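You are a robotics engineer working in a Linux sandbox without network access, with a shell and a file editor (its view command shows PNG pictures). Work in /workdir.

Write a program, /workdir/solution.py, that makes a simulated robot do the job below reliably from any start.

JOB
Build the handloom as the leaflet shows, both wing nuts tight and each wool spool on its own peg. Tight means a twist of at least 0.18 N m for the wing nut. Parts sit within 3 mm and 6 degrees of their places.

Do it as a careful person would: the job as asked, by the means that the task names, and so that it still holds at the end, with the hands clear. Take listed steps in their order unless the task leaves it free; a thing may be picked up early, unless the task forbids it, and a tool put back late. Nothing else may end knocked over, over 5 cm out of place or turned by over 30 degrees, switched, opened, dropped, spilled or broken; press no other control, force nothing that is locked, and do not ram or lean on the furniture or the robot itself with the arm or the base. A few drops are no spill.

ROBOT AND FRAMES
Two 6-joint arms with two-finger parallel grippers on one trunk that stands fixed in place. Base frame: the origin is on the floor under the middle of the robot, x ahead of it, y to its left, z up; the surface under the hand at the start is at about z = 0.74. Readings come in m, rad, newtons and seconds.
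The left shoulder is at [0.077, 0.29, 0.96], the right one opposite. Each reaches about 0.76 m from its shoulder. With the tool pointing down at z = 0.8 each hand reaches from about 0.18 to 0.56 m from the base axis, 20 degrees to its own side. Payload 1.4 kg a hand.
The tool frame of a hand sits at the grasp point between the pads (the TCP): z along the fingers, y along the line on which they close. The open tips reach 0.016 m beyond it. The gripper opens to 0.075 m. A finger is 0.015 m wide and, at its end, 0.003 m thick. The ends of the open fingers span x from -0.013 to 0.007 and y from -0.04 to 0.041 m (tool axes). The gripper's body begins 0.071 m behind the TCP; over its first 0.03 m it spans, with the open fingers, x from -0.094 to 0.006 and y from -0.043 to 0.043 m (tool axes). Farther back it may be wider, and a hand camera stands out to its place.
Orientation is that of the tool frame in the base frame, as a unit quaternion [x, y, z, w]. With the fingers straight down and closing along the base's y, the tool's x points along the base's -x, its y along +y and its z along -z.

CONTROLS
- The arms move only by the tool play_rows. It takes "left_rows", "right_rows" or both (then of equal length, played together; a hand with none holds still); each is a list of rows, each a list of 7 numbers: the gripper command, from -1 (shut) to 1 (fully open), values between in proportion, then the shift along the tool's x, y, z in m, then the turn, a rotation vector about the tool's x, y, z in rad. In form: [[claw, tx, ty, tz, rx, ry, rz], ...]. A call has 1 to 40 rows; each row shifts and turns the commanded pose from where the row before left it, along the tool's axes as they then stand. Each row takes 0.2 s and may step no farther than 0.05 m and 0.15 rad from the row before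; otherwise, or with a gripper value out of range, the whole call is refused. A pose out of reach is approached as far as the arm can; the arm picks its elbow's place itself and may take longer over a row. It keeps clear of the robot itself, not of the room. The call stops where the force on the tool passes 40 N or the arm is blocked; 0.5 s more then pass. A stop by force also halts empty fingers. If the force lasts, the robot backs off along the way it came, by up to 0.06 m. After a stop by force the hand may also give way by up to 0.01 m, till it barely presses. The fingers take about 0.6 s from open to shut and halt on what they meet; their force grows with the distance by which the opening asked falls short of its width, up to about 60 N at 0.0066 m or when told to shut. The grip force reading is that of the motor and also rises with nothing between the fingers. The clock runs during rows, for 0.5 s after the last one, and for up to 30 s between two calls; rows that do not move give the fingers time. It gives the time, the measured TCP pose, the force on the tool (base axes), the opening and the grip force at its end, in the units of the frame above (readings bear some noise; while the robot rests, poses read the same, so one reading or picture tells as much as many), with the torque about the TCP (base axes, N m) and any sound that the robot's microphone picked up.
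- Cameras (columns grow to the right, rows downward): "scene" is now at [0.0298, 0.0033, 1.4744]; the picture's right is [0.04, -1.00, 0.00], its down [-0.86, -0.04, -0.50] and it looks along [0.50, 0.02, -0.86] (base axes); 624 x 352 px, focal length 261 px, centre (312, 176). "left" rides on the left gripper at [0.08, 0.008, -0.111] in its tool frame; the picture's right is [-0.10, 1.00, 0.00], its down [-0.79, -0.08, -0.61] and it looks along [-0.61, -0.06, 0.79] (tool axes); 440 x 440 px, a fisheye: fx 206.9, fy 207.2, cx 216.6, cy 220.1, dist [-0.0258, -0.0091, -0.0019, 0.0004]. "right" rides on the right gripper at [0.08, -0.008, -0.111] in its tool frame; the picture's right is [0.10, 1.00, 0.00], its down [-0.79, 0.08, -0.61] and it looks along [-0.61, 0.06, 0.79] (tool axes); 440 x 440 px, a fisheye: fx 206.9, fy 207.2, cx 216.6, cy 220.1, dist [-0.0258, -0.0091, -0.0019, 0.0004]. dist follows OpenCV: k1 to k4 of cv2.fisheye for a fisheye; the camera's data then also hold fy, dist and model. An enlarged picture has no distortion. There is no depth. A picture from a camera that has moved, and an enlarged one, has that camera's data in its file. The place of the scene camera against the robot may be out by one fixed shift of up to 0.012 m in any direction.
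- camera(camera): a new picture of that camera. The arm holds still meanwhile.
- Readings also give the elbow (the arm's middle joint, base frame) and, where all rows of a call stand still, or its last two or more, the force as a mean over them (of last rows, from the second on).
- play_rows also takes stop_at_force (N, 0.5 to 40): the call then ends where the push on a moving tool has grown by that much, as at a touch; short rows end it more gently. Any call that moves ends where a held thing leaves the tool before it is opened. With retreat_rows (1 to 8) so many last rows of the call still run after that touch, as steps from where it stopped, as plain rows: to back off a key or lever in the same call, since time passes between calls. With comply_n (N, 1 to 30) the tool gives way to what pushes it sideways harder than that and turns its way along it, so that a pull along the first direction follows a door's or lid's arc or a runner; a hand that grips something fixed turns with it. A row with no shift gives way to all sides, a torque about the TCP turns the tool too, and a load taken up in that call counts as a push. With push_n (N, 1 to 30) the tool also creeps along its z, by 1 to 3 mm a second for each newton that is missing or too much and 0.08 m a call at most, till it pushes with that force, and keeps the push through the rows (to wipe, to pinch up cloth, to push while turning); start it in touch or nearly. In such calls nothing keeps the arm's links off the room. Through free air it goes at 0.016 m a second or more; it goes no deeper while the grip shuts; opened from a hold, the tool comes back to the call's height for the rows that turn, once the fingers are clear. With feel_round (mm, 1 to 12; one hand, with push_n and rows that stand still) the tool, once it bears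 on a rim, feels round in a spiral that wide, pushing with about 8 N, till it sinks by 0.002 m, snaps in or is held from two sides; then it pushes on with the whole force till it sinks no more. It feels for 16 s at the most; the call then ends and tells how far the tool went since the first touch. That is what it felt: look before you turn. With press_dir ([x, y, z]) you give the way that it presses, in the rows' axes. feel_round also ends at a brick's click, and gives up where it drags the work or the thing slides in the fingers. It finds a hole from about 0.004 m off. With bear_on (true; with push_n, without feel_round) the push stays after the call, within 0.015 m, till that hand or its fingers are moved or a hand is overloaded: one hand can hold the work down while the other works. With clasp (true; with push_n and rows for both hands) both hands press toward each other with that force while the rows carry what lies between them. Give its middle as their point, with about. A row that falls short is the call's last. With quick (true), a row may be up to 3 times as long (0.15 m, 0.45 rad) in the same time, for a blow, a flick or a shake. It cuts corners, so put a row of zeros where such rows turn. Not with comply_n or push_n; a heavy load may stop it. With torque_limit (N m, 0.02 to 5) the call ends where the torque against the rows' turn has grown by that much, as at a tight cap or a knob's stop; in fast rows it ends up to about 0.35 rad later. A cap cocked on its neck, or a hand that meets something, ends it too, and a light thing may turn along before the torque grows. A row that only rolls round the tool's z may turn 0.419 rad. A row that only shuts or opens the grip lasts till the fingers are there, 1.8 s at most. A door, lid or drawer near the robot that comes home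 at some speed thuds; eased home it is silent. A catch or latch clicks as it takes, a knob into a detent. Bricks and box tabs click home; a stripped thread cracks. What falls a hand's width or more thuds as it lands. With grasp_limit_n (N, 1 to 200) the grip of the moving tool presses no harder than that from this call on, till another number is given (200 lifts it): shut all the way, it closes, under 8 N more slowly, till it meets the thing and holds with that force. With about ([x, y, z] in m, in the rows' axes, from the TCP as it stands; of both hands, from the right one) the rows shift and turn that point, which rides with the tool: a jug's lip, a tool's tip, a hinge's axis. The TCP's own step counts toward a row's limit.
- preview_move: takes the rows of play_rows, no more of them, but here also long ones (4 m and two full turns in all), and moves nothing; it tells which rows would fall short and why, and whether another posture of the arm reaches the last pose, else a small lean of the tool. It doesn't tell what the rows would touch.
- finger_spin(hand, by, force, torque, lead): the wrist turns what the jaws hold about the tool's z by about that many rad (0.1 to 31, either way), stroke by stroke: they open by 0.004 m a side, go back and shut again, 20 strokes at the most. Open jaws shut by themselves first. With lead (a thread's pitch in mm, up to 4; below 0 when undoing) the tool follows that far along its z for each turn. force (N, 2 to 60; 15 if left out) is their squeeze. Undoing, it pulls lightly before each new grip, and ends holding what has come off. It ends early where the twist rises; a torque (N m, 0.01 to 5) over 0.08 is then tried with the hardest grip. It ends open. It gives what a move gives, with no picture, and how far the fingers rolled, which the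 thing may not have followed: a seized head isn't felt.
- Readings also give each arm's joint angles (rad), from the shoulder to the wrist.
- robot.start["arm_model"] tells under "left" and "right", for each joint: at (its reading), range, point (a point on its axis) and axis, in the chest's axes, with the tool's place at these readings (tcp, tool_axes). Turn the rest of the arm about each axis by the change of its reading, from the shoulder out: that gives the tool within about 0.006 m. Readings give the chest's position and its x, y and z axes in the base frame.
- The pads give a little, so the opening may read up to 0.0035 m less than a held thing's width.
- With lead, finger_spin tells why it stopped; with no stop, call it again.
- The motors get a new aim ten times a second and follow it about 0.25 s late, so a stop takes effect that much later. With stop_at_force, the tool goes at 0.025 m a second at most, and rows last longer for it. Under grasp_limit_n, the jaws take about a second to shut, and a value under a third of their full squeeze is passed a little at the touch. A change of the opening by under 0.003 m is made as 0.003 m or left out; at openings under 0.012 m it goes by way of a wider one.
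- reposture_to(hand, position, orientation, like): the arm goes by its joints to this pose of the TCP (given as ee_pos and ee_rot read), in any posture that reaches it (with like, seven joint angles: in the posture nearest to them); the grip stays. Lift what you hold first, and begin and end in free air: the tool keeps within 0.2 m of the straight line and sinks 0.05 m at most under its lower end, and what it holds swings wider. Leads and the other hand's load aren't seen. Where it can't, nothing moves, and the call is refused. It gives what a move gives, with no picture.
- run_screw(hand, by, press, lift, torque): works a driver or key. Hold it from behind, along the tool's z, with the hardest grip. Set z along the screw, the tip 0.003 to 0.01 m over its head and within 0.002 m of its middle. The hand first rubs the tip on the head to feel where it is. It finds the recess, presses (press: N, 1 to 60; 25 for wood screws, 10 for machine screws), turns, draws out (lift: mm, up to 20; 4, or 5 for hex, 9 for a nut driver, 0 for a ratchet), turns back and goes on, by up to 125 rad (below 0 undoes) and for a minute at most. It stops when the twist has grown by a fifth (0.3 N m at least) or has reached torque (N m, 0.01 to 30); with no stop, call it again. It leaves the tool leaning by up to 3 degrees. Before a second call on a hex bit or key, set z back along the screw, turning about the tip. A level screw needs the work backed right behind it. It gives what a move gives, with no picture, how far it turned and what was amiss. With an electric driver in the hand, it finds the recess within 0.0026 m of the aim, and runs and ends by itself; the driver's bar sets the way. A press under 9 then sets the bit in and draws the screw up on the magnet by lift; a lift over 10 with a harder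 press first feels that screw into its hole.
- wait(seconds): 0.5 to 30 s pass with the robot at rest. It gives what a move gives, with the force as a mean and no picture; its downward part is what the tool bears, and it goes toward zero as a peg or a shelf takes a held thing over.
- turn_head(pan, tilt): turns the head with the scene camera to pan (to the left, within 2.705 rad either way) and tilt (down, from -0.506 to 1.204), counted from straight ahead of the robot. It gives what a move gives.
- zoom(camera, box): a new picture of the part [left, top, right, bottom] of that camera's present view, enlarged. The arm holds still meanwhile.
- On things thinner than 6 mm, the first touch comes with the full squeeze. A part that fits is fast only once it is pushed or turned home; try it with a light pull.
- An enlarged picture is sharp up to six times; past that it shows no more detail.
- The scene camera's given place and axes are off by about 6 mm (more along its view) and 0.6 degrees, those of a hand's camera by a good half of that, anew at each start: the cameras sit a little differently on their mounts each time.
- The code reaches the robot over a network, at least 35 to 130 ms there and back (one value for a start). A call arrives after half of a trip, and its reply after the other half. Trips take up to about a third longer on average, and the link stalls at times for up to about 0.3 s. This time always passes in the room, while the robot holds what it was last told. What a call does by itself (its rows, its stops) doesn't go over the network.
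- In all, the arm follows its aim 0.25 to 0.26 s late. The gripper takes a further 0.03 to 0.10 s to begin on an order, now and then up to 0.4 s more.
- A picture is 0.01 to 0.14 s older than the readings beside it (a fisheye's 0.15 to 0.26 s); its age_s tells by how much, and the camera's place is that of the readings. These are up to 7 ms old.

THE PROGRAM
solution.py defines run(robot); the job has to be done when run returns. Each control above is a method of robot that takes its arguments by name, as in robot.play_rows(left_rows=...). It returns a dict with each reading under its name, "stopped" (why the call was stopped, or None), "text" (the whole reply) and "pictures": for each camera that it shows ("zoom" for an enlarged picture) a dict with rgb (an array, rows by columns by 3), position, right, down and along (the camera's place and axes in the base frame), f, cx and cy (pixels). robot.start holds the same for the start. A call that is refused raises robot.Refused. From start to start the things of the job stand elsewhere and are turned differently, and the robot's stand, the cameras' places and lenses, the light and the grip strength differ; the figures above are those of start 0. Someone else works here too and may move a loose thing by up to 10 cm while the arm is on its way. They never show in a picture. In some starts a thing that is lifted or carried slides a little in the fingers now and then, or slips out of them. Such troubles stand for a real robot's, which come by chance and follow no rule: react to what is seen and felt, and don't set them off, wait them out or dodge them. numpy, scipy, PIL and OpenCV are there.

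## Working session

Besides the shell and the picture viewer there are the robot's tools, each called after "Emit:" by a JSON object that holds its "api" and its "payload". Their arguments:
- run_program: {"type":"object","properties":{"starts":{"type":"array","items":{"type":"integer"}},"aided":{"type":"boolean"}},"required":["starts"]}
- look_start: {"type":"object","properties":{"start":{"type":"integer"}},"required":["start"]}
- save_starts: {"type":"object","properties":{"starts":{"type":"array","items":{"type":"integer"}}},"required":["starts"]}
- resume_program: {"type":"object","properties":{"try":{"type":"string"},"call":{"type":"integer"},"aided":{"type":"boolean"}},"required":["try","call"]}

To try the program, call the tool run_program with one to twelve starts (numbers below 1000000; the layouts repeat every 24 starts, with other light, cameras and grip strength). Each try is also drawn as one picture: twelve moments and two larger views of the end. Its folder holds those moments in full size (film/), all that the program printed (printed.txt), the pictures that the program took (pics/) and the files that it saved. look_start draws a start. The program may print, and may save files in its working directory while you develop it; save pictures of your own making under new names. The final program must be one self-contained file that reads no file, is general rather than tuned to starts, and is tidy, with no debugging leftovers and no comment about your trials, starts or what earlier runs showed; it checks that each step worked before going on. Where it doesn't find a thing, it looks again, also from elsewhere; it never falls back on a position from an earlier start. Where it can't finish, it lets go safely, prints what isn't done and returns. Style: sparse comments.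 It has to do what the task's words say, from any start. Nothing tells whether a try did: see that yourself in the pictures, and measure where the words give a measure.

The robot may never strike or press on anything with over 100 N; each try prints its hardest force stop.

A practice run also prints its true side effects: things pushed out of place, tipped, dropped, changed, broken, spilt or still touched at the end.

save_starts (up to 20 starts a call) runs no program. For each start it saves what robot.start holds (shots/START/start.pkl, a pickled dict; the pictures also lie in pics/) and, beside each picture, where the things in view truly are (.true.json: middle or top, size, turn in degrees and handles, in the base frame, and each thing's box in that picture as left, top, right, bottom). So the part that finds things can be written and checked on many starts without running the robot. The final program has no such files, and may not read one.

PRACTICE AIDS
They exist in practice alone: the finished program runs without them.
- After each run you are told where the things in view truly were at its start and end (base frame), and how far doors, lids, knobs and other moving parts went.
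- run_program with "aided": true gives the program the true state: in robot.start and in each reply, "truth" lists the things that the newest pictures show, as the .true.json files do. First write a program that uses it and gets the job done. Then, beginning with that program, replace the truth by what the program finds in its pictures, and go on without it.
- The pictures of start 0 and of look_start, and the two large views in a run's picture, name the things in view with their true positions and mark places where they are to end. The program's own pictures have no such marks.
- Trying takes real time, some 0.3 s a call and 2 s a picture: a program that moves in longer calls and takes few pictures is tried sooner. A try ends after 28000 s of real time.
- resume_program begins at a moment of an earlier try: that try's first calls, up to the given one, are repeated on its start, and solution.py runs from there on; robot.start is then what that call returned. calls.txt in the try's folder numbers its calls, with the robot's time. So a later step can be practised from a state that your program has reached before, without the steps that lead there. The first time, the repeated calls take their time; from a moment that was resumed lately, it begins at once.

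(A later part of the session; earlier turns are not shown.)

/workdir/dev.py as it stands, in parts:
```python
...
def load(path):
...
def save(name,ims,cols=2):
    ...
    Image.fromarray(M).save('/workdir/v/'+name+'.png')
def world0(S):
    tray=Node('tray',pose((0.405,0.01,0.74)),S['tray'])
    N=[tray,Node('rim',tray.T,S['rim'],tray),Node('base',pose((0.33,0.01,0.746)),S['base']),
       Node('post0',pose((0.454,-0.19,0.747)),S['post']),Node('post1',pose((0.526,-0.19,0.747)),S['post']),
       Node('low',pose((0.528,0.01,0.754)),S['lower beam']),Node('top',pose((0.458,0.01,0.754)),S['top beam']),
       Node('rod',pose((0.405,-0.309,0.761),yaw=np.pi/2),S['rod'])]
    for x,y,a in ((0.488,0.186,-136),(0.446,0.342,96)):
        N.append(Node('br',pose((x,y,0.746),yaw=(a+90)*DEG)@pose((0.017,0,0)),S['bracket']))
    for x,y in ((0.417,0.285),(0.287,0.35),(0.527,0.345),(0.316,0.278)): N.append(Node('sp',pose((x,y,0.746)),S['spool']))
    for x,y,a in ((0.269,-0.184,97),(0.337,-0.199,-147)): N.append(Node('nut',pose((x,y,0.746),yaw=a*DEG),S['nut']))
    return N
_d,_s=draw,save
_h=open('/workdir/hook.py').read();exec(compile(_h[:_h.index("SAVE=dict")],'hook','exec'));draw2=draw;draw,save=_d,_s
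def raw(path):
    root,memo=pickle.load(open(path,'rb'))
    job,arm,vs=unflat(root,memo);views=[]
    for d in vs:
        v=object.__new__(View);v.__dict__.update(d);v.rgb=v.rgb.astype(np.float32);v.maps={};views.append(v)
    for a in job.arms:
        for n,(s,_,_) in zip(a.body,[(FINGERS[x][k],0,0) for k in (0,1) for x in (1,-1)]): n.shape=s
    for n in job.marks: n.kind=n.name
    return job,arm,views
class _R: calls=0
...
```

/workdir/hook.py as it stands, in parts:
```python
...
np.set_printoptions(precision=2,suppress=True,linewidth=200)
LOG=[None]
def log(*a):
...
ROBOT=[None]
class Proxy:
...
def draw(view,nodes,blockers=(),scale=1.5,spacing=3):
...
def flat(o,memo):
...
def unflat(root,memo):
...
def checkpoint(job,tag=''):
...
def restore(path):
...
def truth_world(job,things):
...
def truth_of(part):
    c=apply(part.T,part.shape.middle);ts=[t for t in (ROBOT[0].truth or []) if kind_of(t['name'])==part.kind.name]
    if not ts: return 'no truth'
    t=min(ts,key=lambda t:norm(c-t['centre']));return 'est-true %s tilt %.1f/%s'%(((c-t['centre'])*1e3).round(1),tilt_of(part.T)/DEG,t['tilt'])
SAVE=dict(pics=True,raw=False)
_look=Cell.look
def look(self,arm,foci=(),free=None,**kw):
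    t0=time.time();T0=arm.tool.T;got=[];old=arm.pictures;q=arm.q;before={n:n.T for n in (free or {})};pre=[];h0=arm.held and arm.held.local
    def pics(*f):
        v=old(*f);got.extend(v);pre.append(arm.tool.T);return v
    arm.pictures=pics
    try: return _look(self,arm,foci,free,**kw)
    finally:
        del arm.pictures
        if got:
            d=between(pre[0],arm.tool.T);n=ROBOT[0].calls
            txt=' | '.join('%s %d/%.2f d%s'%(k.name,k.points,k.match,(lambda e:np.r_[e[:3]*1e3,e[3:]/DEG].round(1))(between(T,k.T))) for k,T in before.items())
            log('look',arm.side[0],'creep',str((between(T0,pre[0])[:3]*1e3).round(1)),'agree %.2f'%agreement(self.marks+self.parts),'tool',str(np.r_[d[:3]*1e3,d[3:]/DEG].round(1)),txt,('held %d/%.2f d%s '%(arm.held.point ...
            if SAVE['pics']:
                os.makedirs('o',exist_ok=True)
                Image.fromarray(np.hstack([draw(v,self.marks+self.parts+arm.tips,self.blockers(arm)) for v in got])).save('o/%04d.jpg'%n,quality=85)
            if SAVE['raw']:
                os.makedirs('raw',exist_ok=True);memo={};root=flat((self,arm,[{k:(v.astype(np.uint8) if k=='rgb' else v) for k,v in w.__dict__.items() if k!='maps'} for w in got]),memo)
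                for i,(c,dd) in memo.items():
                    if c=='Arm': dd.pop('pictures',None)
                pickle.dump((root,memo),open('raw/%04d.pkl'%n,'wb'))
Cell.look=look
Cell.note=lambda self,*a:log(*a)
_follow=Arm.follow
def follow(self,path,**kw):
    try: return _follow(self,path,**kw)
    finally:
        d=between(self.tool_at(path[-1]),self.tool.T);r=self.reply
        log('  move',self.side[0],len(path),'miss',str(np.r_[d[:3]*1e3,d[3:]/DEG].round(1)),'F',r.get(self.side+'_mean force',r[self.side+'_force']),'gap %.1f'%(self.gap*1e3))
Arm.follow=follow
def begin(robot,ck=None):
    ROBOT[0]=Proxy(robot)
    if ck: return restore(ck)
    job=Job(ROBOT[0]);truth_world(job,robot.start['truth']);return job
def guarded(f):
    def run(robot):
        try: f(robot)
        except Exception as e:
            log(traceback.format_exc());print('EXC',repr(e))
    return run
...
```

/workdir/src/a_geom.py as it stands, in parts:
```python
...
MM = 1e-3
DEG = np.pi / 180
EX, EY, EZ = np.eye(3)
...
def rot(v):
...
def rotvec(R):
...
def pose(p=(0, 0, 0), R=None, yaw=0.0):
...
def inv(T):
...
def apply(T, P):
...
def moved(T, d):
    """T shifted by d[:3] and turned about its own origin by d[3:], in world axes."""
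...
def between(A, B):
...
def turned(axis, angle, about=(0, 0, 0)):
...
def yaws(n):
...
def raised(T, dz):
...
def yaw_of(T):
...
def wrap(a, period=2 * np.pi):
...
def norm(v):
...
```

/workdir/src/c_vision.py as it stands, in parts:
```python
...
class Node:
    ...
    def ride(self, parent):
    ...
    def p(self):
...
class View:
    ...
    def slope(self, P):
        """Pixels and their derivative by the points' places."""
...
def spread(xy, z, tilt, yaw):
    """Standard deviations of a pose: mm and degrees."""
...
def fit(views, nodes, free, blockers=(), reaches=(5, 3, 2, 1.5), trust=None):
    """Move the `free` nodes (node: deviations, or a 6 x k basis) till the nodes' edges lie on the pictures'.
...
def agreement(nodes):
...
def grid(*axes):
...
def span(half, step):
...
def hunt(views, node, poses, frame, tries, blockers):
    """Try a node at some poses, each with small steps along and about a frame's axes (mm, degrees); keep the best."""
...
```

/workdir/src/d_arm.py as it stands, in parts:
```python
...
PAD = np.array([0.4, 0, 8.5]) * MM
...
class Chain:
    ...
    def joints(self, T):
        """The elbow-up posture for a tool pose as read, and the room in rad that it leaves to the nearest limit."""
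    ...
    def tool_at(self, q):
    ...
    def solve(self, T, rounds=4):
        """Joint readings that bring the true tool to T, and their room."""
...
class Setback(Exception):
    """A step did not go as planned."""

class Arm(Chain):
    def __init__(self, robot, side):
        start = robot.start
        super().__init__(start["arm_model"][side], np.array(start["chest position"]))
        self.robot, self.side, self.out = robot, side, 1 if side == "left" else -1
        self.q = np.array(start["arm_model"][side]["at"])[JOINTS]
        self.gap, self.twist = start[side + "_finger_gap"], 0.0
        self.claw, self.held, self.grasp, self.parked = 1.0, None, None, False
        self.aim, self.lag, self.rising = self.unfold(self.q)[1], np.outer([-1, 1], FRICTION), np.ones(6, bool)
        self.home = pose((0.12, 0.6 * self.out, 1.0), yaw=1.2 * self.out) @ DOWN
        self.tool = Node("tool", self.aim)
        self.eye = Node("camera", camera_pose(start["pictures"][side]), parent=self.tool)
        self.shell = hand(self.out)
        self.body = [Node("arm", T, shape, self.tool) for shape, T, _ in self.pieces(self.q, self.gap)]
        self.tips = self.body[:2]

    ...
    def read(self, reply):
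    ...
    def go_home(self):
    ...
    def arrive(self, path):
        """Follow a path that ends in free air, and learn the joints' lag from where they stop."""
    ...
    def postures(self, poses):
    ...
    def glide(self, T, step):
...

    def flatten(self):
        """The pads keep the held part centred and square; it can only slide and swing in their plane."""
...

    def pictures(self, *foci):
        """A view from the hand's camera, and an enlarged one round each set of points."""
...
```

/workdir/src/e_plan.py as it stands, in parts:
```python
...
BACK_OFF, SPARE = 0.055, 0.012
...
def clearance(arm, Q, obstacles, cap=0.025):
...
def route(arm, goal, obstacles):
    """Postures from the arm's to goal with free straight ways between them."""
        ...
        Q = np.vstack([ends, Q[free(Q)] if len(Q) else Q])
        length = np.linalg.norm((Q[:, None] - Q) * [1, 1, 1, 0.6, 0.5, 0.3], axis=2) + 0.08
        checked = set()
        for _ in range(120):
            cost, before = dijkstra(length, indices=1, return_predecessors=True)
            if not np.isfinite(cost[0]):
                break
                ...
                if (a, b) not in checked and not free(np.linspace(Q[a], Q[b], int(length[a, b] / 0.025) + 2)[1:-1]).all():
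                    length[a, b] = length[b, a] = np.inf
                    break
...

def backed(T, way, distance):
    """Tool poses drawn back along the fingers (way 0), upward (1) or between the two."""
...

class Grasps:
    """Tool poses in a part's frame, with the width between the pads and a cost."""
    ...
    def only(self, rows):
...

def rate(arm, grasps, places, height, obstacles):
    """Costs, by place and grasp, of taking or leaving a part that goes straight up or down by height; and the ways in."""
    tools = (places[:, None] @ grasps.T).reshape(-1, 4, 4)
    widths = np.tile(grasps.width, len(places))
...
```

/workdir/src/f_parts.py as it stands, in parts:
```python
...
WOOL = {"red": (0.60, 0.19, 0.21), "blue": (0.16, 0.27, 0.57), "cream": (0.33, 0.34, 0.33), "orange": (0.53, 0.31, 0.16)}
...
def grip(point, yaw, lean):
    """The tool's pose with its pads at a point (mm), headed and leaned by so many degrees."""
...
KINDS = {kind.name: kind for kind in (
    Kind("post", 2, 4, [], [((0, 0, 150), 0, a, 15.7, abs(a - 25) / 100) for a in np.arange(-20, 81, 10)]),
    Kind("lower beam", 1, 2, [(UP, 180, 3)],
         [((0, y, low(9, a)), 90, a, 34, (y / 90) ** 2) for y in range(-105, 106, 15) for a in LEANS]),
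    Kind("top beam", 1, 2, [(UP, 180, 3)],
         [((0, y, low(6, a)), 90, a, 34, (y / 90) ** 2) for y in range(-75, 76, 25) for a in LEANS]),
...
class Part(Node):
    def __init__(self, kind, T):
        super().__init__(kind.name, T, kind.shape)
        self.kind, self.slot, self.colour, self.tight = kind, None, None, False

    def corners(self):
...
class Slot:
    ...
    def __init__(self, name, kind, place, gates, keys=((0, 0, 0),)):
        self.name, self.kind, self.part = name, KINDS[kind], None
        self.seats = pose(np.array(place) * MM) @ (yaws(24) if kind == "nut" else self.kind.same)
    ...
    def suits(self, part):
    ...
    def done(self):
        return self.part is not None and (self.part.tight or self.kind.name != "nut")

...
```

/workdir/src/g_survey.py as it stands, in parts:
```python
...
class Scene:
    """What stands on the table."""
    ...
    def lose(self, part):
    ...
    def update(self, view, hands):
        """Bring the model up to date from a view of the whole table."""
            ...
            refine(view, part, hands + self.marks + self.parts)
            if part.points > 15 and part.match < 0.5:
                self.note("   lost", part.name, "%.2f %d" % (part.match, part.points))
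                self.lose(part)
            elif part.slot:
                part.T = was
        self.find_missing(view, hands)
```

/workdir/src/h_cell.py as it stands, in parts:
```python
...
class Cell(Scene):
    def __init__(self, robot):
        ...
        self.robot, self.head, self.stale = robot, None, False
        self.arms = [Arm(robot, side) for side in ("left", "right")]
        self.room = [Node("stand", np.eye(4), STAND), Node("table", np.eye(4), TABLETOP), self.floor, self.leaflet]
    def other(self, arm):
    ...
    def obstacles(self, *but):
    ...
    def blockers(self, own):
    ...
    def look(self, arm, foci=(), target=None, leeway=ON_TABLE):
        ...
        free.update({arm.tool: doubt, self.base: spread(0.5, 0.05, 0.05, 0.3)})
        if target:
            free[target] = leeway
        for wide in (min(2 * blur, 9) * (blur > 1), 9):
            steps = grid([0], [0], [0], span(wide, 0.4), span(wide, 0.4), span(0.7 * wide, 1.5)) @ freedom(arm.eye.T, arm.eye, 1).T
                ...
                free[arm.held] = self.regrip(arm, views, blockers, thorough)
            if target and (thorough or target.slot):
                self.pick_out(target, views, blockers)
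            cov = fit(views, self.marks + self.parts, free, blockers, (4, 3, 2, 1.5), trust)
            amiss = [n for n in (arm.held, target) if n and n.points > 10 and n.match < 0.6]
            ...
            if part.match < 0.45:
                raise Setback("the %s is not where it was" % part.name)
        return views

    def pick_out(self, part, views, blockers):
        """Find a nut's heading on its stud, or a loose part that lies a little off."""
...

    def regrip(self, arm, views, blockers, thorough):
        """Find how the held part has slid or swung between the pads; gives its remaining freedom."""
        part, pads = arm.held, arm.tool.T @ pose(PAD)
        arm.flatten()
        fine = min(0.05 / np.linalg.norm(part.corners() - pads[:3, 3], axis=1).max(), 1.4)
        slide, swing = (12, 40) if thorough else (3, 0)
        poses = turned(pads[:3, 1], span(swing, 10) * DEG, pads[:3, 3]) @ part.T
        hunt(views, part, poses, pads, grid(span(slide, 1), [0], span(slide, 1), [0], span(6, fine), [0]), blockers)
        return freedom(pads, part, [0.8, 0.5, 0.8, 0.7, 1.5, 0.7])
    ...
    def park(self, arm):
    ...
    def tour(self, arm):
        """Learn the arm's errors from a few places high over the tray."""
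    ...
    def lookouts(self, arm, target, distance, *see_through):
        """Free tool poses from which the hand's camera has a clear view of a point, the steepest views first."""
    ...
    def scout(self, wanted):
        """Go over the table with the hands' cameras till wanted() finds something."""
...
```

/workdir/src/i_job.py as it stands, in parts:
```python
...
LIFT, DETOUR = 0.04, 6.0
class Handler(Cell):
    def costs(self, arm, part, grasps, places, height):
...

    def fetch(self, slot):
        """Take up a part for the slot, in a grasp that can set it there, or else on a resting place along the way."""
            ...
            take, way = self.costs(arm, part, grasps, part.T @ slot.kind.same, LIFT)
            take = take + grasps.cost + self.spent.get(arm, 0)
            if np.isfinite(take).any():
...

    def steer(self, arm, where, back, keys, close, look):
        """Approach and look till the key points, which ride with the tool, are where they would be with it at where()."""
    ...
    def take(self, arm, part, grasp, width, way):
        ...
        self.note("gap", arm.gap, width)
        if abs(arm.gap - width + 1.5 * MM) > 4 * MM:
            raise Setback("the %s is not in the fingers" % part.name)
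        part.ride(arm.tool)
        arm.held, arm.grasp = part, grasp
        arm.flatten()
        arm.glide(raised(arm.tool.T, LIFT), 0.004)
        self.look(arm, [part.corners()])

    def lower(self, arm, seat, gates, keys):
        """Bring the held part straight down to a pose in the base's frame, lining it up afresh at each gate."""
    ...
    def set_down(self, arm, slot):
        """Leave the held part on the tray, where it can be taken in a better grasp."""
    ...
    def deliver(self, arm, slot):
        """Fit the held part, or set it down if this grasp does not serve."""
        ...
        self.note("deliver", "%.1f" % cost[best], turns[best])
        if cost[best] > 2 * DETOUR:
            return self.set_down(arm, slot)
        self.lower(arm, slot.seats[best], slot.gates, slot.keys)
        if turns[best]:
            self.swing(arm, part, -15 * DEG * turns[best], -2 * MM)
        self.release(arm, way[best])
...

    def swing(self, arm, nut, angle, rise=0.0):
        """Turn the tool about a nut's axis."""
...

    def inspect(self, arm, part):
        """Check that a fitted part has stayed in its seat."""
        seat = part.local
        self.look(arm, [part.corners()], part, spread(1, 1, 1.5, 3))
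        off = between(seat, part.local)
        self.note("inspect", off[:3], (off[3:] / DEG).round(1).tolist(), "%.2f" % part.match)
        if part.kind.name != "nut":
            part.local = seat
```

```bash
cd /workdir && python3 - <<'EOF'
def sub(path, a, b):
    s=open(path).read(); assert s.count(a)==1,(path,a,s.count(a)); open(path,'w').write(s.replace(a,b))
f='src/i_job.py'
s=open(f).read()
s=s[:s.index('    def inspect(')]+'''    def inspect(self, arm, part):
        """Check that a fitted part is in its seat; one that is not counts as loose again, or as lost."""
        seat, slot = part.local, part.slot
        try:
            self.look(arm, [part.corners()], part, spread(1, 1, 1.5, 3))
        except Missing:
            self.lose(part)
            raise
        off = between(seat, part.local)
        self.note("inspect", off[:3], (off[3:] / DEG).round(1).tolist(), "%.2f %d" % (part.match, part.points))
        if norm(off[:3]) > 2.7 * MM or norm(off[3:5]) > 5.5 * DEG:
            part.ride(None)
            part.slot = slot.part = None
            raise Setback("the %s is not in its seat" % slot.name)
        if part.kind.name != "nut":
            part.local = seat

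    def verify(self, slot):
        """Have a hand's camera tell whether a slot holds its part."""
        part = slot.part
        if part is None:
            part = Part(slot.kind, self.base.T @ slot.seats[0])
            part.name, part.colour = (slot.name, WOOL[slot.name.split()[0]]) if slot.kind.name == "spool" else (part.name, None)
        middle = apply(part.T, part.shape.middle)
        for arm in self.arms[::1 if middle[1] > 0 else -1]:
            for T in self.lookouts(arm, middle, 0.22, part)[:1]:
                self.travel(arm, T)
                if slot.part is None:
                    self.parts.append(part)
                    self.seat(part, slot)
                return self.inspect(arm, part)

    def withdraw(self, arm):
        """Get the hand, with what it holds, straight out into free air."""
        ways = []
        for way in (1,) if arm.held else (0, 1):
            Q, room = arm.solve(backed(arm.tool.T, way, np.arange(0.005, 0.22, 0.005)[:, None]))
            free = clearance(arm, Q, self.obstacles(arm.held))
            end = np.argmax(np.r_[(free > 0.01) | (room < -0.1), True][:len(Q)])
            ways.append((free[:end + 1].mean() - (room[end] < -0.1), list(Q[:end + 1])))
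        path = max(ways, key=lambda w: w[0])[1]
        if len(path) > 1:
            arm.follow(path)
'''
s=s.replace("take = take + grasps.cost + self.spent.get(arm, 0)","take = take + grasps.cost + self.rng.uniform(0, min(slot.setbacks, 3), take.shape)")
s=s.replace('''        arm.glide(raised(arm.tool.T, LIFT), 0.004)
        self.look(arm, [part.corners()])
''','''        arm.glide(raised(arm.tool.T, LIFT), 0.004)
        self.look(arm, [part.corners()])
        self.withdraw(arm)
''')
s=s.replace('''        if cost[best] > 2 * DETOUR:
''','''        if cost[best] > 2 * DETOUR or part.refusals > 1:
            part.refusals = 0
''')
s=s.replace('''        self.lower(arm, slot.seats[best], slot.gates, slot.keys)
''','''        part.refusals += 1
        self.lower(arm, slot.seats[best], slot.gates, slot.keys)
''')
open(f,'w').write(s)
f='src/f_parts.py'
sub(f,"self.kind, self.slot, self.colour, self.tight = kind, None, None, False","self.kind, self.slot, self.colour = kind, None, None\n        self.refusals, self.doubted, self.tight = 0, False, False")
sub(f,"self.name, self.kind, self.part = name, KINDS[kind], None","self.name, self.kind, self.part, self.setbacks = name, KINDS[kind], None, 0")
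sub(f,'''        return self.part is not None and (self.part.tight or self.kind.name != "nut")''','''        return self.part is not None and not self.part.doubted and (self.part.tight or self.kind.name != "nut")''')
sub('src/d_arm.py','''class Arm(Chain):''','''class Missing(Setback):
    """A part is not where it should be."""


class Arm(Chain):''')
f='src/h_cell.py'
sub(f,'''raise Setback("the %s is not where it was" % part.name)''','''raise Missing("the %s is not where it was" % part.name)''')
sub(f,'''        self.arms = [Arm''','''        self.rng = np.random.default_rng(0)
        self.arms = [Arm''')
sub(f,'''            if target and (thorough or target.slot):
                self.pick_out(target, views, blockers)
''','''            if target:
                self.pick_out(target, views, blockers, thorough)
''')
s=open(f).read()
a=s.index('    def pick_out');b=s.index('    def regrip')
s=s[:a]+'''    def pick_out(self, part, views, blockers, thorough):
        """Find a nut's heading on its stud; if need be, a part that hangs above its seat, or a loose one that lies a little off."""
        if part.slot and part.kind.name == "nut":
            hunt(views, part, part.T @ yaws(30)[:15], np.eye(4), grid([0], [0], span(1 + 8 * thorough, 1), [0], [0], [0]), blockers)
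        elif part.slot and thorough:
            poses = raised(part.T, np.arange(0, part.slot.top, 0.01))
            hunt(views, part, poses, np.eye(4), grid([0], [0], span(5, 1), [0], [0], [0]), blockers)
        elif thorough:
            poses = turned(EZ, span(12, 4) * DEG, part.p) @ part.T
            hunt(views, part, poses, np.eye(4), grid(span(12, 1), span(12, 1), [0], [0], [0], [0]), blockers)

'''+s[b:]
open(f,'w').write(s)
f='src/g_survey.py'
sub(f,'''            if part.points > 15 and part.match < 0.5:
                self.note("   lost", part.name, "%.2f %d" % (part.match, part.points))
                self.lose(part)
            elif part.slot:
                part.T = was
''','''            amiss = part.points > 15 and part.match < 0.5
            self.note("   check", part.name, "%.2f %d" % (part.match, part.points), part.p - was[:3, 3])
            if part.slot:
                part.doubted, part.T = amiss or norm(part.p - was[:3, 3]) > 6 * MM, was
            elif amiss:
                self.lose(part)
''')
sub('src/i_job.py','''        seat, slot = part.local, part.slot
''','''        seat, slot, part.doubted = part.local, part.slot, False
''')
EOF
cat > src/j_job.py <<'EOF'


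# ---------------------------------------------------------------- the wing nuts, and the job as a whole

NUT_GRIPS = np.array([grip((0, 0, 12), 0, lean) for lean in (10, 20, 30, 40, 50, 60)])
NOTCH = 5 * DEG
PITCH, NUT_SEAT = 1.25 * MM, 191.8 * MM
SNUG, TIGHT = 0.1, 0.33


class Job(Handler):
    def wrench(self, nut):
        """By arm, heading and lean: what a notch of a stroke on the nut is worth there, and the way in."""
        grips = Grasps(nut.shape, NUT_GRIPS, np.full(len(NUT_GRIPS), 0.044), None)
        cost, way = np.swapaxes([self.costs(arm, nut, grips, pose(nut.p) @ yaws(72), MM) for arm in self.arms], 0, 1)
        if not np.isfinite(cost.min()):
            raise Setback("no hand can turn the nut")
        return 1 - (cost - cost.min()) / 3, way

    def next_stroke(self, nut, worth, last, snug):
        """Arm, lean, first heading and notches of the best stroke, gripping the hub or the wing tips."""
        strokes = []
        for quarter in range(4):
            heading = yaw_of(nut.T) + quarter * np.pi / 2
            gain = np.cumsum(worth[:, (round(heading / NOTCH) - np.arange(38)) % 72], 1)
            if snug:
                gain = np.minimum(gain - 10 * (quarter % 2 == 0), 8) + 0.01 * gain
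            if last:
                gain[last[0], :, last[1]] += 5 - 4 * snug
            side, notches, lean = np.unravel_index(gain.argmax(), gain.shape)
            strokes.append((gain.max(), side, lean, heading, notches))
        return max(strokes)[1:]

    def surround(self, arm, nut, grasp, way, swing):
        """Bring the open fingers round a nut on its stud: by a swing about it if one is given, else from outside."""
        def at(distance):
            return backed(nut.T @ grasp, way, distance)

        def look():
            self.look(arm, [nut.corners()], nut, spread(0.3, 0.7, 0.1, 4))
            off = wrap(yaw_of(nut.T) - heading, np.pi)
            nut.T = pose(nut.p, yaw=heading + off)

        heading = yaw_of(nut.T)
        if swing is None:
            arm.jaws(0.056)
            self.travel(arm, at(BACK_OFF))
        else:
            arm.arrive(arm.postures(turned(EZ, np.linspace(-swing, 0, int(abs(swing) / 0.1) + 2), nut.p) @ at(0)))
        look()
        miss = between(at(0) @ pose(PAD), arm.tool.T @ pose(PAD))
        self.note("  round", miss[:3], "%.0f" % (miss[5] / DEG))
        if norm(miss[:3]) > 2.5 * MM or abs(miss[5]) > 8 * DEG:
            back = (at(0.014) - at(0))[:3, 3]
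            if swing is None:
                self.steer(arm, lambda: at(0.022), back, lambda: [PAD], 2.5 * MM, look)
            self.steer(arm, lambda: at(0), back, lambda: [PAD], 2 * MM, look)

    def screw(self, nut):
        """Turn a nut down its stud stroke by stroke, feeling for the twist once it is near the beam."""
        worth, ways = self.wrench(nut)
        last, arm, snug, idle, total = None, None, False, [], 0.0
        for _ in range(60):
            side, lean, heading, notches = self.next_stroke(nut, worth, last, snug)
            way, swing = ways[side, round(heading / NOTCH) % 72, lean], None
            if last == (side, lean):
                now = yaw_of(arm.tool.T @ inv(NUT_GRIPS[lean]))
                swing = (heading - now + 0.5) % (2 * np.pi) - 0.5
                if worth[side, np.rint(np.linspace(now, now + swing, 72) / NOTCH).astype(int)[2:] % 72, lean].min() < -2:
                    swing = None
            if arm and swing is None:
                self.withdraw(arm)
            arm, last = self.arms[side], (side, lean)
            self.surround(arm, nut, pose(yaw=heading - yaw_of(nut.T)) @ NUT_GRIPS[lean], way, swing)
            arm.jaws(0, rows=3, grasp_limit_n=200)
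            if arm.gap < 10 * MM:
                raise Setback("the nut is not in the fingers")
            to_go = (nut.local[2, 3] - NUT_SEAT) / PITCH
            start, twists, gap = arm.tool.T, [], arm.gap
            for steps in [notches] if to_go > 2 and total < 4 else [2] * (notches // 2):
                self.swing(arm, nut, start, (len(twists) * 2 + np.arange(1, steps + 1)) * NOTCH, 3 * MM * (to_go > 5.5))
                twists.append(arm.twist - np.median(idle or [0.1]))
                if twists[-1] > TIGHT:
                    break
                if len(idle) < 12:
                    idle.append(arm.twist)
            turn = between(start, arm.tool.T)[5]
            total -= turn / (2 * np.pi)
            nut.T = raised(turned(EZ, turn, nut.p) @ nut.T, turn / (2 * np.pi) * PITCH)
            snug = snug or (to_go < 2 and max(twists) > SNUG)
            self.note("stroke", arm.side, int(lean), "h %.0f n %d turn %.0f total %.2f to go %.1f gap %.1f %.1f idle %.2f" % (
                heading / DEG, notches, turn / DEG, total, to_go, gap * 1e3, arm.gap * 1e3, np.median(idle)), np.round(twists, 2).tolist())
            arm.jaws(0.056)
            if twists[-1] > TIGHT:
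                break
        self.withdraw(arm)
        self.inspect(arm, nut)
        nut.tight = twists[-1] > TIGHT and nut.local[2, 3] < NUT_SEAT + 2 * MM
        if not nut.tight:
            raise Setback("the nut does not come tight")

    def recover(self):
        """After a setback: see what the hands still hold, draw them out and go over the table again."""
        for arm in self.arms:
            if arm.held and arm.gap < 2.5 * MM:
                self.lose(arm.held)
                arm.held = None
            if not arm.held and arm.claw == -1 and arm.gap > 2.5 * MM:
                arm.jaws(arm.gap + SPARE)
            if not arm.parked:
                self.withdraw(arm)
        self.survey()

    def work_on(self, slot):
        """Take the next step towards filling a slot."""
        holder = [arm for arm in self.arms if arm.held]
        if holder and slot.suits(holder[0].held) and not slot.part:
            self.deliver(holder[0], slot)
        elif holder:
            self.set_down(holder[0], next(s for s in self.slots if s.suits(holder[0].held) and not s.part))
        elif slot.part and slot.part.doubted:
            self.verify(slot)
        elif slot.part:
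            self.screw(slot.part)
        elif any(map(slot.suits, self.parts)):
            self.fetch(slot)
        else:
            self.survey()
            if not any(map(slot.suits, self.parts)) and slot.setbacks % 2:
                self.verify(slot)
            if not any(map(slot.suits, self.parts)) and not slot.part:
                self.scout(lambda: any(map(slot.suits, self.parts)))
                if not any(map(slot.suits, self.parts)):
                    raise Setback("the %s is not to be found" % slot.name)

    def prepare(self):
        for arm in self.arms:
            arm.go_home()
        self.robot.turn_head(pan=0.0, tilt=1.04)
        self.survey()
        for arm in self.arms[::-1]:
            self.tour(arm)

    def build(self):
        for _ in range(150):
            slot = next((slot for slot in self.slots if not slot.done()), None)
            if slot is None:
                self.survey()
                if all(slot.done() for slot in self.slots):
                    return
                continue
            try:
                self.note("step", slot.name)
                if self.stale:
                    self.recover()
                else:
                    self.work_on(slot)
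            except Setback as why:
                self.note("SETBACK", slot.name, why)
                self.stale, slot.setbacks = True, slot.setbacks + 1
                if slot.setbacks > 4:
                    raise
EOF
python3 - <<'EOF'
def sub(path, a, b):
    s=open(path).read(); assert s.count(a)==1,(path,a,s.count(a)); open(path,'w').write(s.replace(a,b))
f='/workdir/src/i_job.py'
s=open(f).read()
a=s.index('    def swing');b=s.index('    def inspect')
s=s[:a]+'''    def swing(self, arm, nut, start, angles, press):
        """Turn the tool clockwise about a nut's axis, through angles from a pose."""
        arm.follow(arm.postures(raised(turned(EZ, -angles, nut.p) @ start, -press)))

'''+s[b:]
s=s.replace("self.swing(arm, part, -15 * DEG * turns[best], -2 * MM)","self.swing(arm, part, arm.tool.T, np.arange(1, 3 * turns[best] + 1) * 5 * DEG, 3 * MM)")
s=s.replace('''        if part.kind.name != "nut":
            part.local = seat
''','''        part.local = pose(np.r_[seat[:2, 3], part.local[2, 3]], yaw=yaw_of(part.local)) if part.kind.name == "nut" else seat
''')
open(f,'w').write(s)
sub('/workdir/src/j_job.py','''            off = wrap(yaw_of(nut.T) - heading, np.pi)
            nut.T = pose(nut.p, yaw=heading + off)
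''','''            axis = apply(self.base.T, nut.slot.seats[0, :3, 3])
            nut.T = pose(np.r_[axis[:2], nut.p[2]], yaw=heading + wrap(yaw_of(nut.T) - heading, np.pi))
''')
f='/workdir/hook.py'
s=open(f).read()
a=s.index("SAVE=dict");
s=s[:a]+'''SAVE=dict(pics=True,raw=False)
_look=Cell.look
def dd(A,B):
    e=between(A,B);return str(np.r_[e[:3]*1e3,e[3:]/DEG].round(1))
def look(self,arm,foci=(),target=None,*a,**kw):
    t0=time.time();T0=arm.tool.T;got=[];old=arm.pictures;t1=target and target.T;h0=arm.held and arm.held.local;b0=self.base.T
    def pics(*f):
        v=old(*f);got.extend(v)
        if SAVE['raw']:
            del arm.pictures
            os.makedirs('raw',exist_ok=True);memo={};root=flat((self,arm,[{k:(x.astype(np.uint8) if k=='rgb' else x) for k,x in w.__dict__.items() if k!='maps'} for w in got],target),memo)
            pickle.dump((root,memo),open('raw/%04d.pkl'%ROBOT[0].calls,'wb'))
        return v
    arm.pictures=pics
    try: return _look(self,arm,foci,target,*a,**kw)
    finally:
        arm.__dict__.pop('pictures',None)
        if got:
            n=ROBOT[0].calls
            log('look',arm.side[0],'agree %.2f'%agreement(self.marks+self.parts),'tool',dd(T0,arm.tool.T),'base',(self.base.p-b0[:3,3])[:2],('%s %d/%.2f d%s'%(target.name,target.points,target.match,dd(t1,target.T))+truth_of(target)) if target else '',('held %d/%.2f d%s '%(arm.held.points,arm.held.match,dd(h0,arm.held.local))+truth_of(arm.held)) if arm.held else '',['%s %.2f'%(p.name,p.match) for p in self.parts+self.marks if p.points>25 and p.match<0.5] or '','%.1fs'%(time.time()-t0))
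            if SAVE['pics']:
                os.makedirs('o',exist_ok=True)
                Image.fromarray(np.hstack([draw(v,self.marks+self.parts+arm.tips,self.blockers(arm)) for v in got])).save('o/%04d.jpg'%n,quality=80)
Cell.look=look
_survey=Cell.survey
def survey(self):
    v=_survey(self);os.makedirs('o',exist_ok=True)
    Image.fromarray(draw(v,self.marks+self.parts,self.marks+self.parts,scale=1)).save('o/%04d_s.jpg'%ROBOT[0].calls,quality=85)
    pickle.dump((v.rgb.astype(np.uint8),v.f,v.c,v.eye.T,ROBOT[0].truth),open('o/%04d_s.pkl'%ROBOT[0].calls,'wb'))
    ts=[t for t in ROBOT[0].truth or [] if 'base' in t['name']]
    if ts: OFF[:2]=(apply(self.base.T,self.base.shape.middle)-ts[0]['centre'])[:2];log('offset',OFF)
    return v
Cell.survey=survey
Scene.note=lambda self,*a:log(*a)
_work=Job.work_on
def work_on(self,slot):
    checkpoint(self,slot.name+' t=%.0f real=%.0f'%(ROBOT[0].last['time_s'] if ROBOT[0].last else 0,time.time()-T00));return _work(self,slot)
Job.work_on=work_on
T00=time.time()
_follow=Arm.follow
def follow(self,path,**kw):
    try: return _follow(self,path,**kw)
    finally:
        r=ROBOT[0].last
        log('  move',self.side[0],len(path),'miss',dd(self.tool_at(path[-1]),self.tool.T),'F',r.get(self.side+'_mean force',r[self.side+'_force']),'gap %.1f'%(self.gap*1e3))
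Arm.follow=follow
def begin(robot,ck=None):
    ROBOT[0]=Proxy(robot)
    if ck: return restore(ck)
    job=Job(ROBOT[0]);job.prepare();return job
def guarded(f):
    def run(robot):
        try: f(robot)
        except Exception as e:
            log(traceback.format_exc());print('EXC',repr(e))
    return run
'''
s=s.replace("    c=apply(part.T,part.shape.middle);ts=","    c=apply(part.T,part.shape.middle)-OFF;ts=")
s=s.replace("LOG=[None]","LOG=[None];OFF=np.zeros(3)")
open(f,'w').write(s)
s=open('/workdir/dev.py').read()
s=s[:s.index('def world0')]+s[s.index('_d,_s=draw'):]
s=s.replace("job,arm,vs=unflat(root,memo)","job,arm,vs,target=unflat(root,memo)").replace("    for n in job.marks: n.kind=n.name\n    return job,arm,views","    return job,arm,views,target")
s+='''
def shot_things(s):
    th={}
    for c in ['scene','left','right']:
        for t in json.load(open(f'/workdir/shots/{s}/pics/000_{c}.true.json'))['things']: th[(t['name'],tuple(t['centre']))]=t
    return list(th.values())
def shot_job(s):
    r=_R();r.start=pickle.load(open(f'/workdir/shots/{s}/start.pkl','rb'));job=Job(r);truth_world(job,shot_things(s))
    for a in job.arms: a.update(a.joints(a.home)[0]);a.parked=True
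    return job
Scene.note=lambda s,*a:print(*[x*1e3 if isinstance(x,(np.ndarray,np.floating)) else x for x in a])
'''
open('/workdir/dev.py','w').write(s)
EOF
cat > /tmp/p.py <<'EOF'
# dry planning of the whole job: no robot
from dev import *
V=len(sys.argv)<3
def dry(s):
    job=shot_job(s);out=[];t0=time.time()
    notes=[];job.note=lambda *a:(notes.append(a),V and Scene.note(job,*a))
    def travel(arm,T):
        job.park(job.other(arm))
        way=route(arm,arm.postures(T[None])[0],job.obstacles(arm.held)+job.other(arm).body);arm.parked=False;arm.update(way[-1])
    job.travel=travel
    def put(arm,T): arm.update(arm.postures(T[None])[0])
    for a in job.arms:
        a.go_home=lambda a=a:setattr(a,'parked',True)
        a.follow=lambda p,a=a:a.update(p[-1])
        def jaws(g,a=a,**k): a.gap=min(g,.075);a.update(a.q)
        a.jaws=jaws
    def take(arm,part,grasp,width,way):
        arm.jaws(width+SPARE);travel(arm,backed(part.T@grasp,way,BACK_OFF));put(arm,part.T@grasp);arm.jaws(width-.001)
        part.ride(arm.tool);arm.held,arm.grasp=part,grasp;arm.glide(raised(arm.tool.T,LIFT),.01);job.withdraw(arm)
    def lower(arm,seat,gates,keys):
        T=job.base.T@seat@inv(arm.held.local);travel(arm,raised(T,gates[0,0]+.018));put(arm,T)
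    job.take,job.lower=take,lower;job.look=lambda *a,**k:None;job.inspect=lambda *a:None
    for slot in job.slots:
        txt=slot.name[:9].replace(' ','_')+':';t1=time.time()
        try:
            for k in range(4):
                if slot.part: break
                job.work_on(slot) if any(map(slot.suits,job.parts)) else (_ for _ in ()).throw(Setback('missing'))
                job.work_on(slot)
            txt+='>'.join(n[2][0]+n[3] for n in notes if n[0]=='plan')
            if slot.kind.name=='nut' and slot.part:
                nut=slot.part;w,_=job.wrench(nut);side,lean,h,n=job.next_stroke(nut,w,None,False);ok=np.isfinite(w)
                txt+='(t%d %s%d n%d any %d)'%([n for n in notes if n[0]=='deliver'][-1][2],'lr'[side],lean,n,ok.any((0,2)).sum()*5)
        except Setback as e:
            txt+='FAIL '+str(e)
            for a in job.arms:
                if a.held: a.held.ride(None);a.held=None
                a.update(a.joints(a.home)[0]);a.parked=True
        if not slot.part:
            ps=[p for p in job.parts if slot.suits(p)]
            if ps: ps[0].T=job.base.T@slot.seats[0];job.seat(ps[0],slot)
        notes.clear();out.append(txt+(' %.0fs'%(time.time()-t1) if time.time()-t1>15 else ''))
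    print('==',s,(job.base.p[:2]*1e3).round(),'%.0f s'%(time.time()-t0),' '.join(out),flush=True)
for s in map(int,sys.argv[1:]): dry(s)
EOF
./py /tmp/p.py 0
```

```text
plan left post right 0.1 [ 454. -190.  747.] [  0.   0. 150.] [ 500.      0.   -866.03] 0
deliver 0.0 0
plan right post right 0.1 [ 526. -190.  747.] [  0.   0. 150.] [ 342.02    0.   -939.69] 0
deliver 0.0 0
plan lower beam right 1.9 [528.  10. 754.] [   0.   -105.     11.26] [   0.    819.15 -573.58] 0
deliver 0.6 0
plan right bracket left 1.6 [499.81 173.77 746.  ] [-46.5    0.    12.18] [ 537.3     0.   -843.39] 0
deliver 0.0 0
plan left bracket left 7.1 [429.09 340.22 746.  ] [-46.5    0.    11.38] [-300.71   -0.   -953.72] 0
deliver inf 0
set down [485.   233.45 746.  ] 2.3
plan left bracket left 1.7 [484.97 233.45 746.  ] [-46.5    0.    11.84] [ 422.62    0.   -906.31] 0
deliver 0.1 0
plan heddle rod right 0.0 [ 405. -309.  761.] [ 0.    0.   -0.79] [   0.     43.62 -999.05] 0
deliver 0.0 0
plan top beam left 0.0 [458.  10. 754.] [0.   0.   8.36] [   0.    642.79 -766.04] 0
deliver 0.0 0
plan left wing nut left 1.4 [ 337. -199.  746.] [ 0.   0.  13.5] [   0.    537.3  -843.39] 1
deliver 0.0 8
plan right wing nut left 2.0 [ 269. -184.  746.] [0.   0.   9.98] [ 537.3     0.   -843.39] 0
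deliver 0.3 6
plan red spool left 0.3 [417. 285. 746.] [ 0.  0. 28.] [-342.02    0.   -939.69] 0
deliver 0.2 0
plan blue spool left 0.3 [287. 350. 746.] [ 0.  0. 28.] [-342.02    0.   -939.69] 0
deliver 0.2 0
plan cream spool left 0.4 [527. 345. 746.] [ 0.  0. 36.] [ 737.28    0.   -675.59] 0
deliver 0.2 0
plan orange spool left 0.7 [316. 278. 746.] [ 0.  0. 36.] [ 819.15    0.   -573.58] 1
deliver 0.5 0
== 0 [330.  11.] 56 s left_post:r0.1 right_pos:r0.1 lower_bea:r1.9 right_bra:l1.6 left_brac:l7.1>l1.7 heddle_ro:r0.0 top_beam:l0.0 left_wing:l1.4(t8 l4 n18 any 230) right_win:l2.0(t6 r4 n23 any 235) red_spool:l0.3 blue_spoo:l0.3 cream_spo:l0.4 orange_sp:FAIL no free way for the left arm 18s
```

```bash
cd /workdir && (./py /tmp/p.py 1 2 3 4 5 6 7 8 9 10 11 > /tmp/a.txt 2>&1 &) ; cat > /tmp/q.py <<'EOF'
from dev import *
import resource
job=shot_job(0);arm=job.arms[0]
for slot in job.slots[:-1]:
    p=[p for p in job.parts if slot.suits(p)][0];p.T=job.base.T@slot.seats[0];job.seat(p,slot)
slot=job.slots[-1];part=[p for p in job.parts if slot.suits(p)][0]
G=grip((0,0,36),0,55);gr=Grasps(part.shape,G[None],np.array([.037]),np.zeros(1))
take,way=job.costs(arm,part,gr,part.T@part.kind.same,LIFT);put,_=job.costs(arm,part,gr,job.base.T@slot.seats,slot.top)
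print(take.T,put.T)
part.T=part.T@part.kind.same[take.argmin()];arm.gap=.036;arm.update(arm.solve(part.T@G)[0]);part.ride(arm.tool);arm.held=part
arm.update(arm.solve(raised(arm.tool.T,LIFT))[0]);goal=arm.solve(raised(job.base.T@slot.seats[put.argmin()],slot.top)@G)[0]
obs=job.obstacles(part)+job.arms[1].body
print(arm.q,goal,clearance(arm,np.array([arm.q,goal]),obs)*1e3)
T=arm.tool_at(goal);print(T)
for d in ([-1,0,0],[0,0,1],[-1,0,1],-T[:3,2]):
    Q,room=arm.solve(pose(np.outer(np.arange(0,.12,.015),d))@T);print(d,clearance(arm,Q,obs)*1e3,room)
t0=time.time()
try: print(route(arm,goal,obs))
except Setback as e: print(e)
print(time.time()-t0,resource.getrusage(0).ru_maxrss/1e3)
EOF
./py /tmp/q.py
```

```text
[[ inf  inf  inf 0.06 0.38  inf  inf  inf  inf  inf 2.09 0.12  inf  inf  inf  inf  inf  inf  inf  inf  inf  inf  inf  inf]] [[ inf  inf  inf  inf  inf  inf  inf  inf  inf  inf  inf  inf  inf  inf  inf  inf  inf  inf  inf  inf 0.49  inf  inf  inf]]
[-0.39  0.18  2.46  0.55  0.61 -1.64] [ 1.05  0.28  2.32 -0.42  1.57  0.  ] [25.   15.18]
[[-0.29  0.87  0.41  0.28]
 [ 0.5   0.5  -0.71 -0.08]
 [-0.82 -0.   -0.57  0.86]
 [ 0.    0.    0.    1.  ]]
[-1, 0, 0] [ 15.22  19.19   4.19 -10.81 -25.8  -40.4  -49.11 -49.12] [0.59 0.56 0.53 0.51 0.49 0.47 0.45 0.44]
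[0, 0, 1] [15.22 15.22 15.22 17.41 17.56 21.59 25.   25.  ] [0.59 0.61 0.64 0.66 0.7  0.73 0.77 0.81]
[-1, 0, 1] [15.22 19.19  4.19 -4.12 10.87 25.   19.65 25.  ] [0.59 0.58 0.58 0.58 0.6  0.62 0.64 0.68]
[-0.41  0.71  0.57] [15.22 21.37 18.24 15.75  9.61  3.87  2.48 11.08] [0.59 0.55 0.51 0.48 0.45 0.42 0.4  0.38]
no free way for the left arm
15.497112512588501 164.372
```

```bash
cd /workdir && python3 - <<'EOF'
f='src/e_plan.py'
s=open(f).read()
a=s.index("    rng = np.random.default_rng(0)");b=s.index("        length = np.linalg")
s=s[:a]+'''    rng = np.random.default_rng(0)
    ladders = np.vstack([backed(T, way, np.array([[0.04], [0.09], [0.15], [0.24]])) for T in tools for way in (0, 1)])
    for count in (0, 30, 100, 250):
        share = rng.uniform(-0.3, 1.3, (4 * count, 1)).clip(0, 1)
        T = arm.tool_at(ends[0] + share * (ends[1] - ends[0]) + rng.normal(0, count / 1000, (4 * count, 6)))
        shift = rng.normal(0, 0.02 + count / 4000, (4 * count, 3)) + rng.uniform(0, 1, (4 * count, 1)) * [-0.04, 0, 0.2]
        Q, room = arm.solve(np.vstack([ladders, pose(shift) @ T]))
        Q = np.vstack([Q[room > 0][:count + 16], arm.joints(arm.home)[0]])
        Q = np.vstack([ends, Q[free(Q)]])
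        low = np.maximum(1.02 - arm.tool_at(Q)[:, 2, 3], 0)
'''+s[b:]
s=s.replace('''        checked = set()
''','''        cost = length * (1 + (count > 0) * 8 * (low[:, None] + low))
        checked = set()
''').replace('''            cost, before = dijkstra(length, indices=1, return_predecessors=True)
            if not np.isfinite(cost[0]):''','''            total, before = dijkstra(cost, indices=1, return_predecessors=True)
            if not np.isfinite(total[0]):''').replace("length[a, b] = length[b, a] = np.inf","cost[a, b] = cost[b, a] = np.inf").replace("for _ in range(120):","for _ in range(60 + count):")
open(f,'w').write(s)
EOF
./py /tmp/q.py | tail -8; cat /tmp/a.txt
```

```text
[-1, 0, 1] [15.22 19.19  4.19 -4.12 10.87 25.   19.65 25.  ] [0.59 0.58 0.58 0.58 0.6  0.62 0.64 0.68]
[-0.41  0.71  0.57] [15.22 21.37 18.24 15.75  9.61  3.87  2.48 11.08] [0.59 0.55 0.51 0.48 0.45 0.42 0.4  0.38]
[[-0.39  0.18  2.46  0.55  0.61 -1.64]
 [-1.35  0.3   1.4   1.44  1.57 -0.15]
 [ 1.05  0.01  1.6   0.57  1.57  0.  ]
 [ 1.05  0.1   2.42 -0.34  1.57  0.  ]
 [ 1.05  0.28  2.32 -0.42  1.57  0.  ]]
2.0943517684936523 143.94
```

```bash
cd /workdir && python3 - <<'EOF'
def sub(path, a, b):
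    s=open(path).read(); assert s.count(a)==1,(path,a,s.count(a)); open(path,'w').write(s.replace(a,b))
f='src/d_arm.py'
s=open(f).read()
a=s.index("    def flatten");b=s.index("    def pictures")
s=s[:a]+'''    def flattened(self, grasp):
        """The held part's pose if the pads keep it as in a grasp, but for a slide and a swing in their plane."""
        slid = pose(-PAD) @ self.held.local @ grasp @ pose(PAD)
        slid = pose(slid[:3, 3] * [1, 0, 1], rot(rotvec(slid[:3, :3]) * EY))
        return self.tool.T @ pose(PAD) @ slid @ pose(-PAD) @ inv(grasp)

'''+s[b:]
s=s.replace("self.claw, self.held, self.grasp, self.parked = 1.0, None, None, False","self.claw, self.held, self.grasps, self.parked = 1.0, None, [], False")
open(f,'w').write(s)
f='src/h_cell.py'
sub(f,"        arm.flatten()\n","")
sub(f,'''        poses = turned(pads[:3, 1], span(swing, 10) * DEG, pads[:3, 3]) @ part.T
''','''        poses = np.vstack([turned(pads[:3, 1], span(swing, 10) * DEG, pads[:3, 3]) @ arm.flattened(g) for g in arm.grasps])
''')
f='src/e_plan.py'
sub(f,'''class Grasps:''','''def askew(T, angle):
    """Tool poses in a part's frame, tipped about the pads so that they close on a slope."""
    axis = np.cross(EZ, T[..., :3, 1])
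    pads = T @ pose(PAD)
    return moved(pads, np.concatenate([0 * axis, np.multiply.outer(angle, axis)], -1)) @ pose(-PAD)


class Grasps:''')
sub(f,'''

def rate(''','''
    def tipped(self, angle):
        T = np.vstack([askew(self.T, angle), askew(self.T, -angle)])
        return Grasps(self.shape, T, np.tile(self.width + 0.012 * angle, 2), np.tile(self.cost + angle / 0.1, 2))


def rate(''')
f='src/i_job.py'
s=open(f).read()
a=s.index("    def fetch");b=s.index("    def steer")
s=s[:a]+'''    def plans(self, slot, grasps):
        """Ways to take a part for a slot, in a grasp that can set it there or else on a resting place: cost first."""
        takes, plans = [], []
        for part, arm in itertools.product(filter(slot.suits, self.parts), self.arms):
            take, way = self.costs(arm, part, grasps, part.T @ slot.kind.same, LIFT)
            take = take + grasps.cost + self.rng.uniform(0, min(slot.setbacks, 3), take.shape)
            rows = np.flatnonzero(np.isfinite(take.min(0)))
            if len(rows):
                takes.append((arm, part, grasps.only(rows), take[:, rows], way[:, rows]))

        def add(cost, arm, part, fit, take, way):
            turn, i = np.unravel_index((take + cost).argmin(), take.shape)
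            plans.append((take[turn, i] + cost[i], arm, part, part.T @ slot.kind.same[turn], fit.T[i], fit.width[i], way[turn, i]))

        for option in takes:
            add(self.costs(*option[:3], self.base.T @ slot.seats, slot.top)[0].min(0), *option)
        for option in takes if takes and min(plan[0] for plan in plans) > DETOUR else ():
            places, onward = self.onward(option[1], slot)
            if len(places):
                add((self.costs(*option[:3], places, LIFT)[0] + onward[:, None]).min(0) + DETOUR / 2, *option)
        return [plan for plan in plans if np.isfinite(plan[0])]

    def fetch(self, slot):
        """Take up a part for a slot: in a square grasp where the arms reach one, else with the hand tipped."""
        plans = self.plans(slot, slot.kind.grasps)
        for angle in (6, 12, 18, 24):
            if min([plan[0] for plan in plans], default=np.inf) > 2 * DETOUR - 3:
                plans += self.plans(slot, slot.kind.grasps.tipped(angle * DEG))
        if not plans:
            raise Setback("no way to bring the %s" % slot.name)
        cost, arm, part, part.T, grasp, width, way = min(plans, key=lambda plan: plan[0])
        self.note("plan", slot.name, arm.side, "%.1f" % cost, part.p, apply(grasp, PAD), grasp[:3, 2], "tip %.0f" % (np.arcsin(grasp[2, 1]) / DEG), way)
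        self.take(arm, part, grasp, width, way)

'''+s[b:]
s=s.replace('''        if abs(arm.gap - width + 1.5 * MM) > 4 * MM:''','''        if not 0.75 * width - 2 * MM < arm.gap < width + 4 * MM:''')
s=s.replace('''        arm.held, arm.grasp = part, grasp
        arm.flatten()
''','''        slope = np.arcsin(grasp[2, 1])
        arm.held, arm.grasps = part, [askew(grasp, a) for a in np.linspace(0, slope, round(abs(slope) / (3 * DEG)) + 1)]
''')
open(f,'w').write(s)
EOF
cat > /tmp/q.py <<'EOF'
from dev import *
g=grip((0,30,9),90,30);h=askew(g,0.2);print(h,np.arcsin(h[2,1]));print(askew(h,np.arcsin(h[2,1]))-g)
EOF
./py /tmp/q.py; sed -i 's/arm.held,arm.grasp=part,grasp/arm.held=part/' /tmp/p.py; sed -i "s/n\[2\]\[0\]+n\[3\] for/n[2][0]+n[3]+(n[7][3:] if abs(float(n[7][3:]))>1 else '') for/" /tmp/p.py; cat /tmp/a.txt; ./py /tmp/p.py 1
```

```text
[[ 0.1  -0.98  0.17 -0.  ]
 [-0.87  0.    0.5   0.03]
 [-0.49 -0.2  -0.85  0.02]
 [ 0.    0.    0.    1.  ]] -0.1999999999997301
[[ 0.  0.  0. -0.]
 [-0. -0. -0.  0.]
 [ 0. -0.  0. -0.]
 [ 0.  0.  0.  0.]]
== 1 [430. -89.] 51 s left_post:r0.1 right_pos:r0.1 lower_bea:FAIL no part for the lower beam within reach right_bra:FAIL no free way for the right arm left_brac:l8.1>r1.6 heddle_ro:FAIL no free way for the right arm top_beam:r0.1 left_wing:r1.3(t4 r4 n23 any 210) right_win:r1.2(t7 r5 n20 any 165) red_spool:l0.1 blue_spoo:l0.1 cream_spo:l0.1 orange_sp:FAIL no free way for the left arm 17s
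plan left post right 0.1 [ 554. -290.  747.] [  0.   0. 150.] [ 500.      0.   -866.03] tip 0 0
deliver 0.0 0
plan right post right 0.1 [ 626. -290.  747.] [  0.   0. 150.] [ 642.79    0.   -766.04] tip 0 0
deliver 0.0 0
plan lower beam right 3.9 [628. -90. 754.] [  0.   -30.    10.84] [ 280.06  422.62 -861.95] tip -18 0
deliver 0.1 0
plan right bracket right 2.9 [605.99  97.59 746.  ] [-46.5    0.    12.39] [ 737.28    0.   -675.59] tip 0 1
deliver 0.0 0
plan left bracket left 8.1 [567.  197.3 746. ] [-46.5    0.    11.84] [-422.62   -0.   -906.31] tip 0 0
deliver inf 0
set down [433.53 205.27 746.  ] 3.4
plan left bracket right 1.6 [433.54 205.26 746.  ] [-46.5    0.    12.18] [ 537.3     0.   -843.39] tip 0 0
deliver 0.0 0
plan heddle rod right 0.0 [ 505. -409.  761.] [0.   0.   1.36] [   0.    642.79 -766.04] tip 0 0
deliver 0.0 0
plan top beam right 0.1 [558. -90. 754.] [0.   0.   8.39] [   0.    737.28 -675.59] tip 0 0
deliver 0.0 0
plan left wing nut right 1.3 [ 482. -510.  740.] [ 0.   0.  13.5] [   0.    537.3  -843.39] tip 0 0
deliver 0.0 4
plan right wing nut right 1.2 [ 503. -320.  746.] [ 0.   0.  13.5] [   0.    422.62 -906.31] tip 0 0
deliver 0.0 7
plan red spool left 0.1 [454.  93. 746.] [ 0.  0. 28.] [ 642.79    0.   -766.04] tip 0 0
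deliver 0.0 0
plan blue spool left 0.1 [359. 108. 746.] [ 0.  0. 28.] [-342.02    0.   -939.69] tip 0 0
deliver 0.0 0
plan cream spool left 0.1 [354. 222. 746.] [ 0.  0. 28.] [ 642.79    0.   -766.04] tip 0 0
deliver 0.0 0
plan orange spool left 0.1 [497. 256. 746.] [ 0.  0. 28.] [ 819.15    0.   -573.58] tip 0 0
deliver 0.0 0
== 1 [430. -89.] 25 s left_post:r0.1 right_pos:r0.1 lower_bea:r3.9 -18 right_bra:r2.9 left_brac:l8.1>r1.6 heddle_ro:r0.0 top_beam:r0.1 left_wing:r1.3(t4 r4 n23 any 210) right_win:r1.2(t7 r5 n20 any 165) red_spool:l0.1 blue_spoo:l0.1 cream_spo:l0.1 orange_sp:l0.1
```

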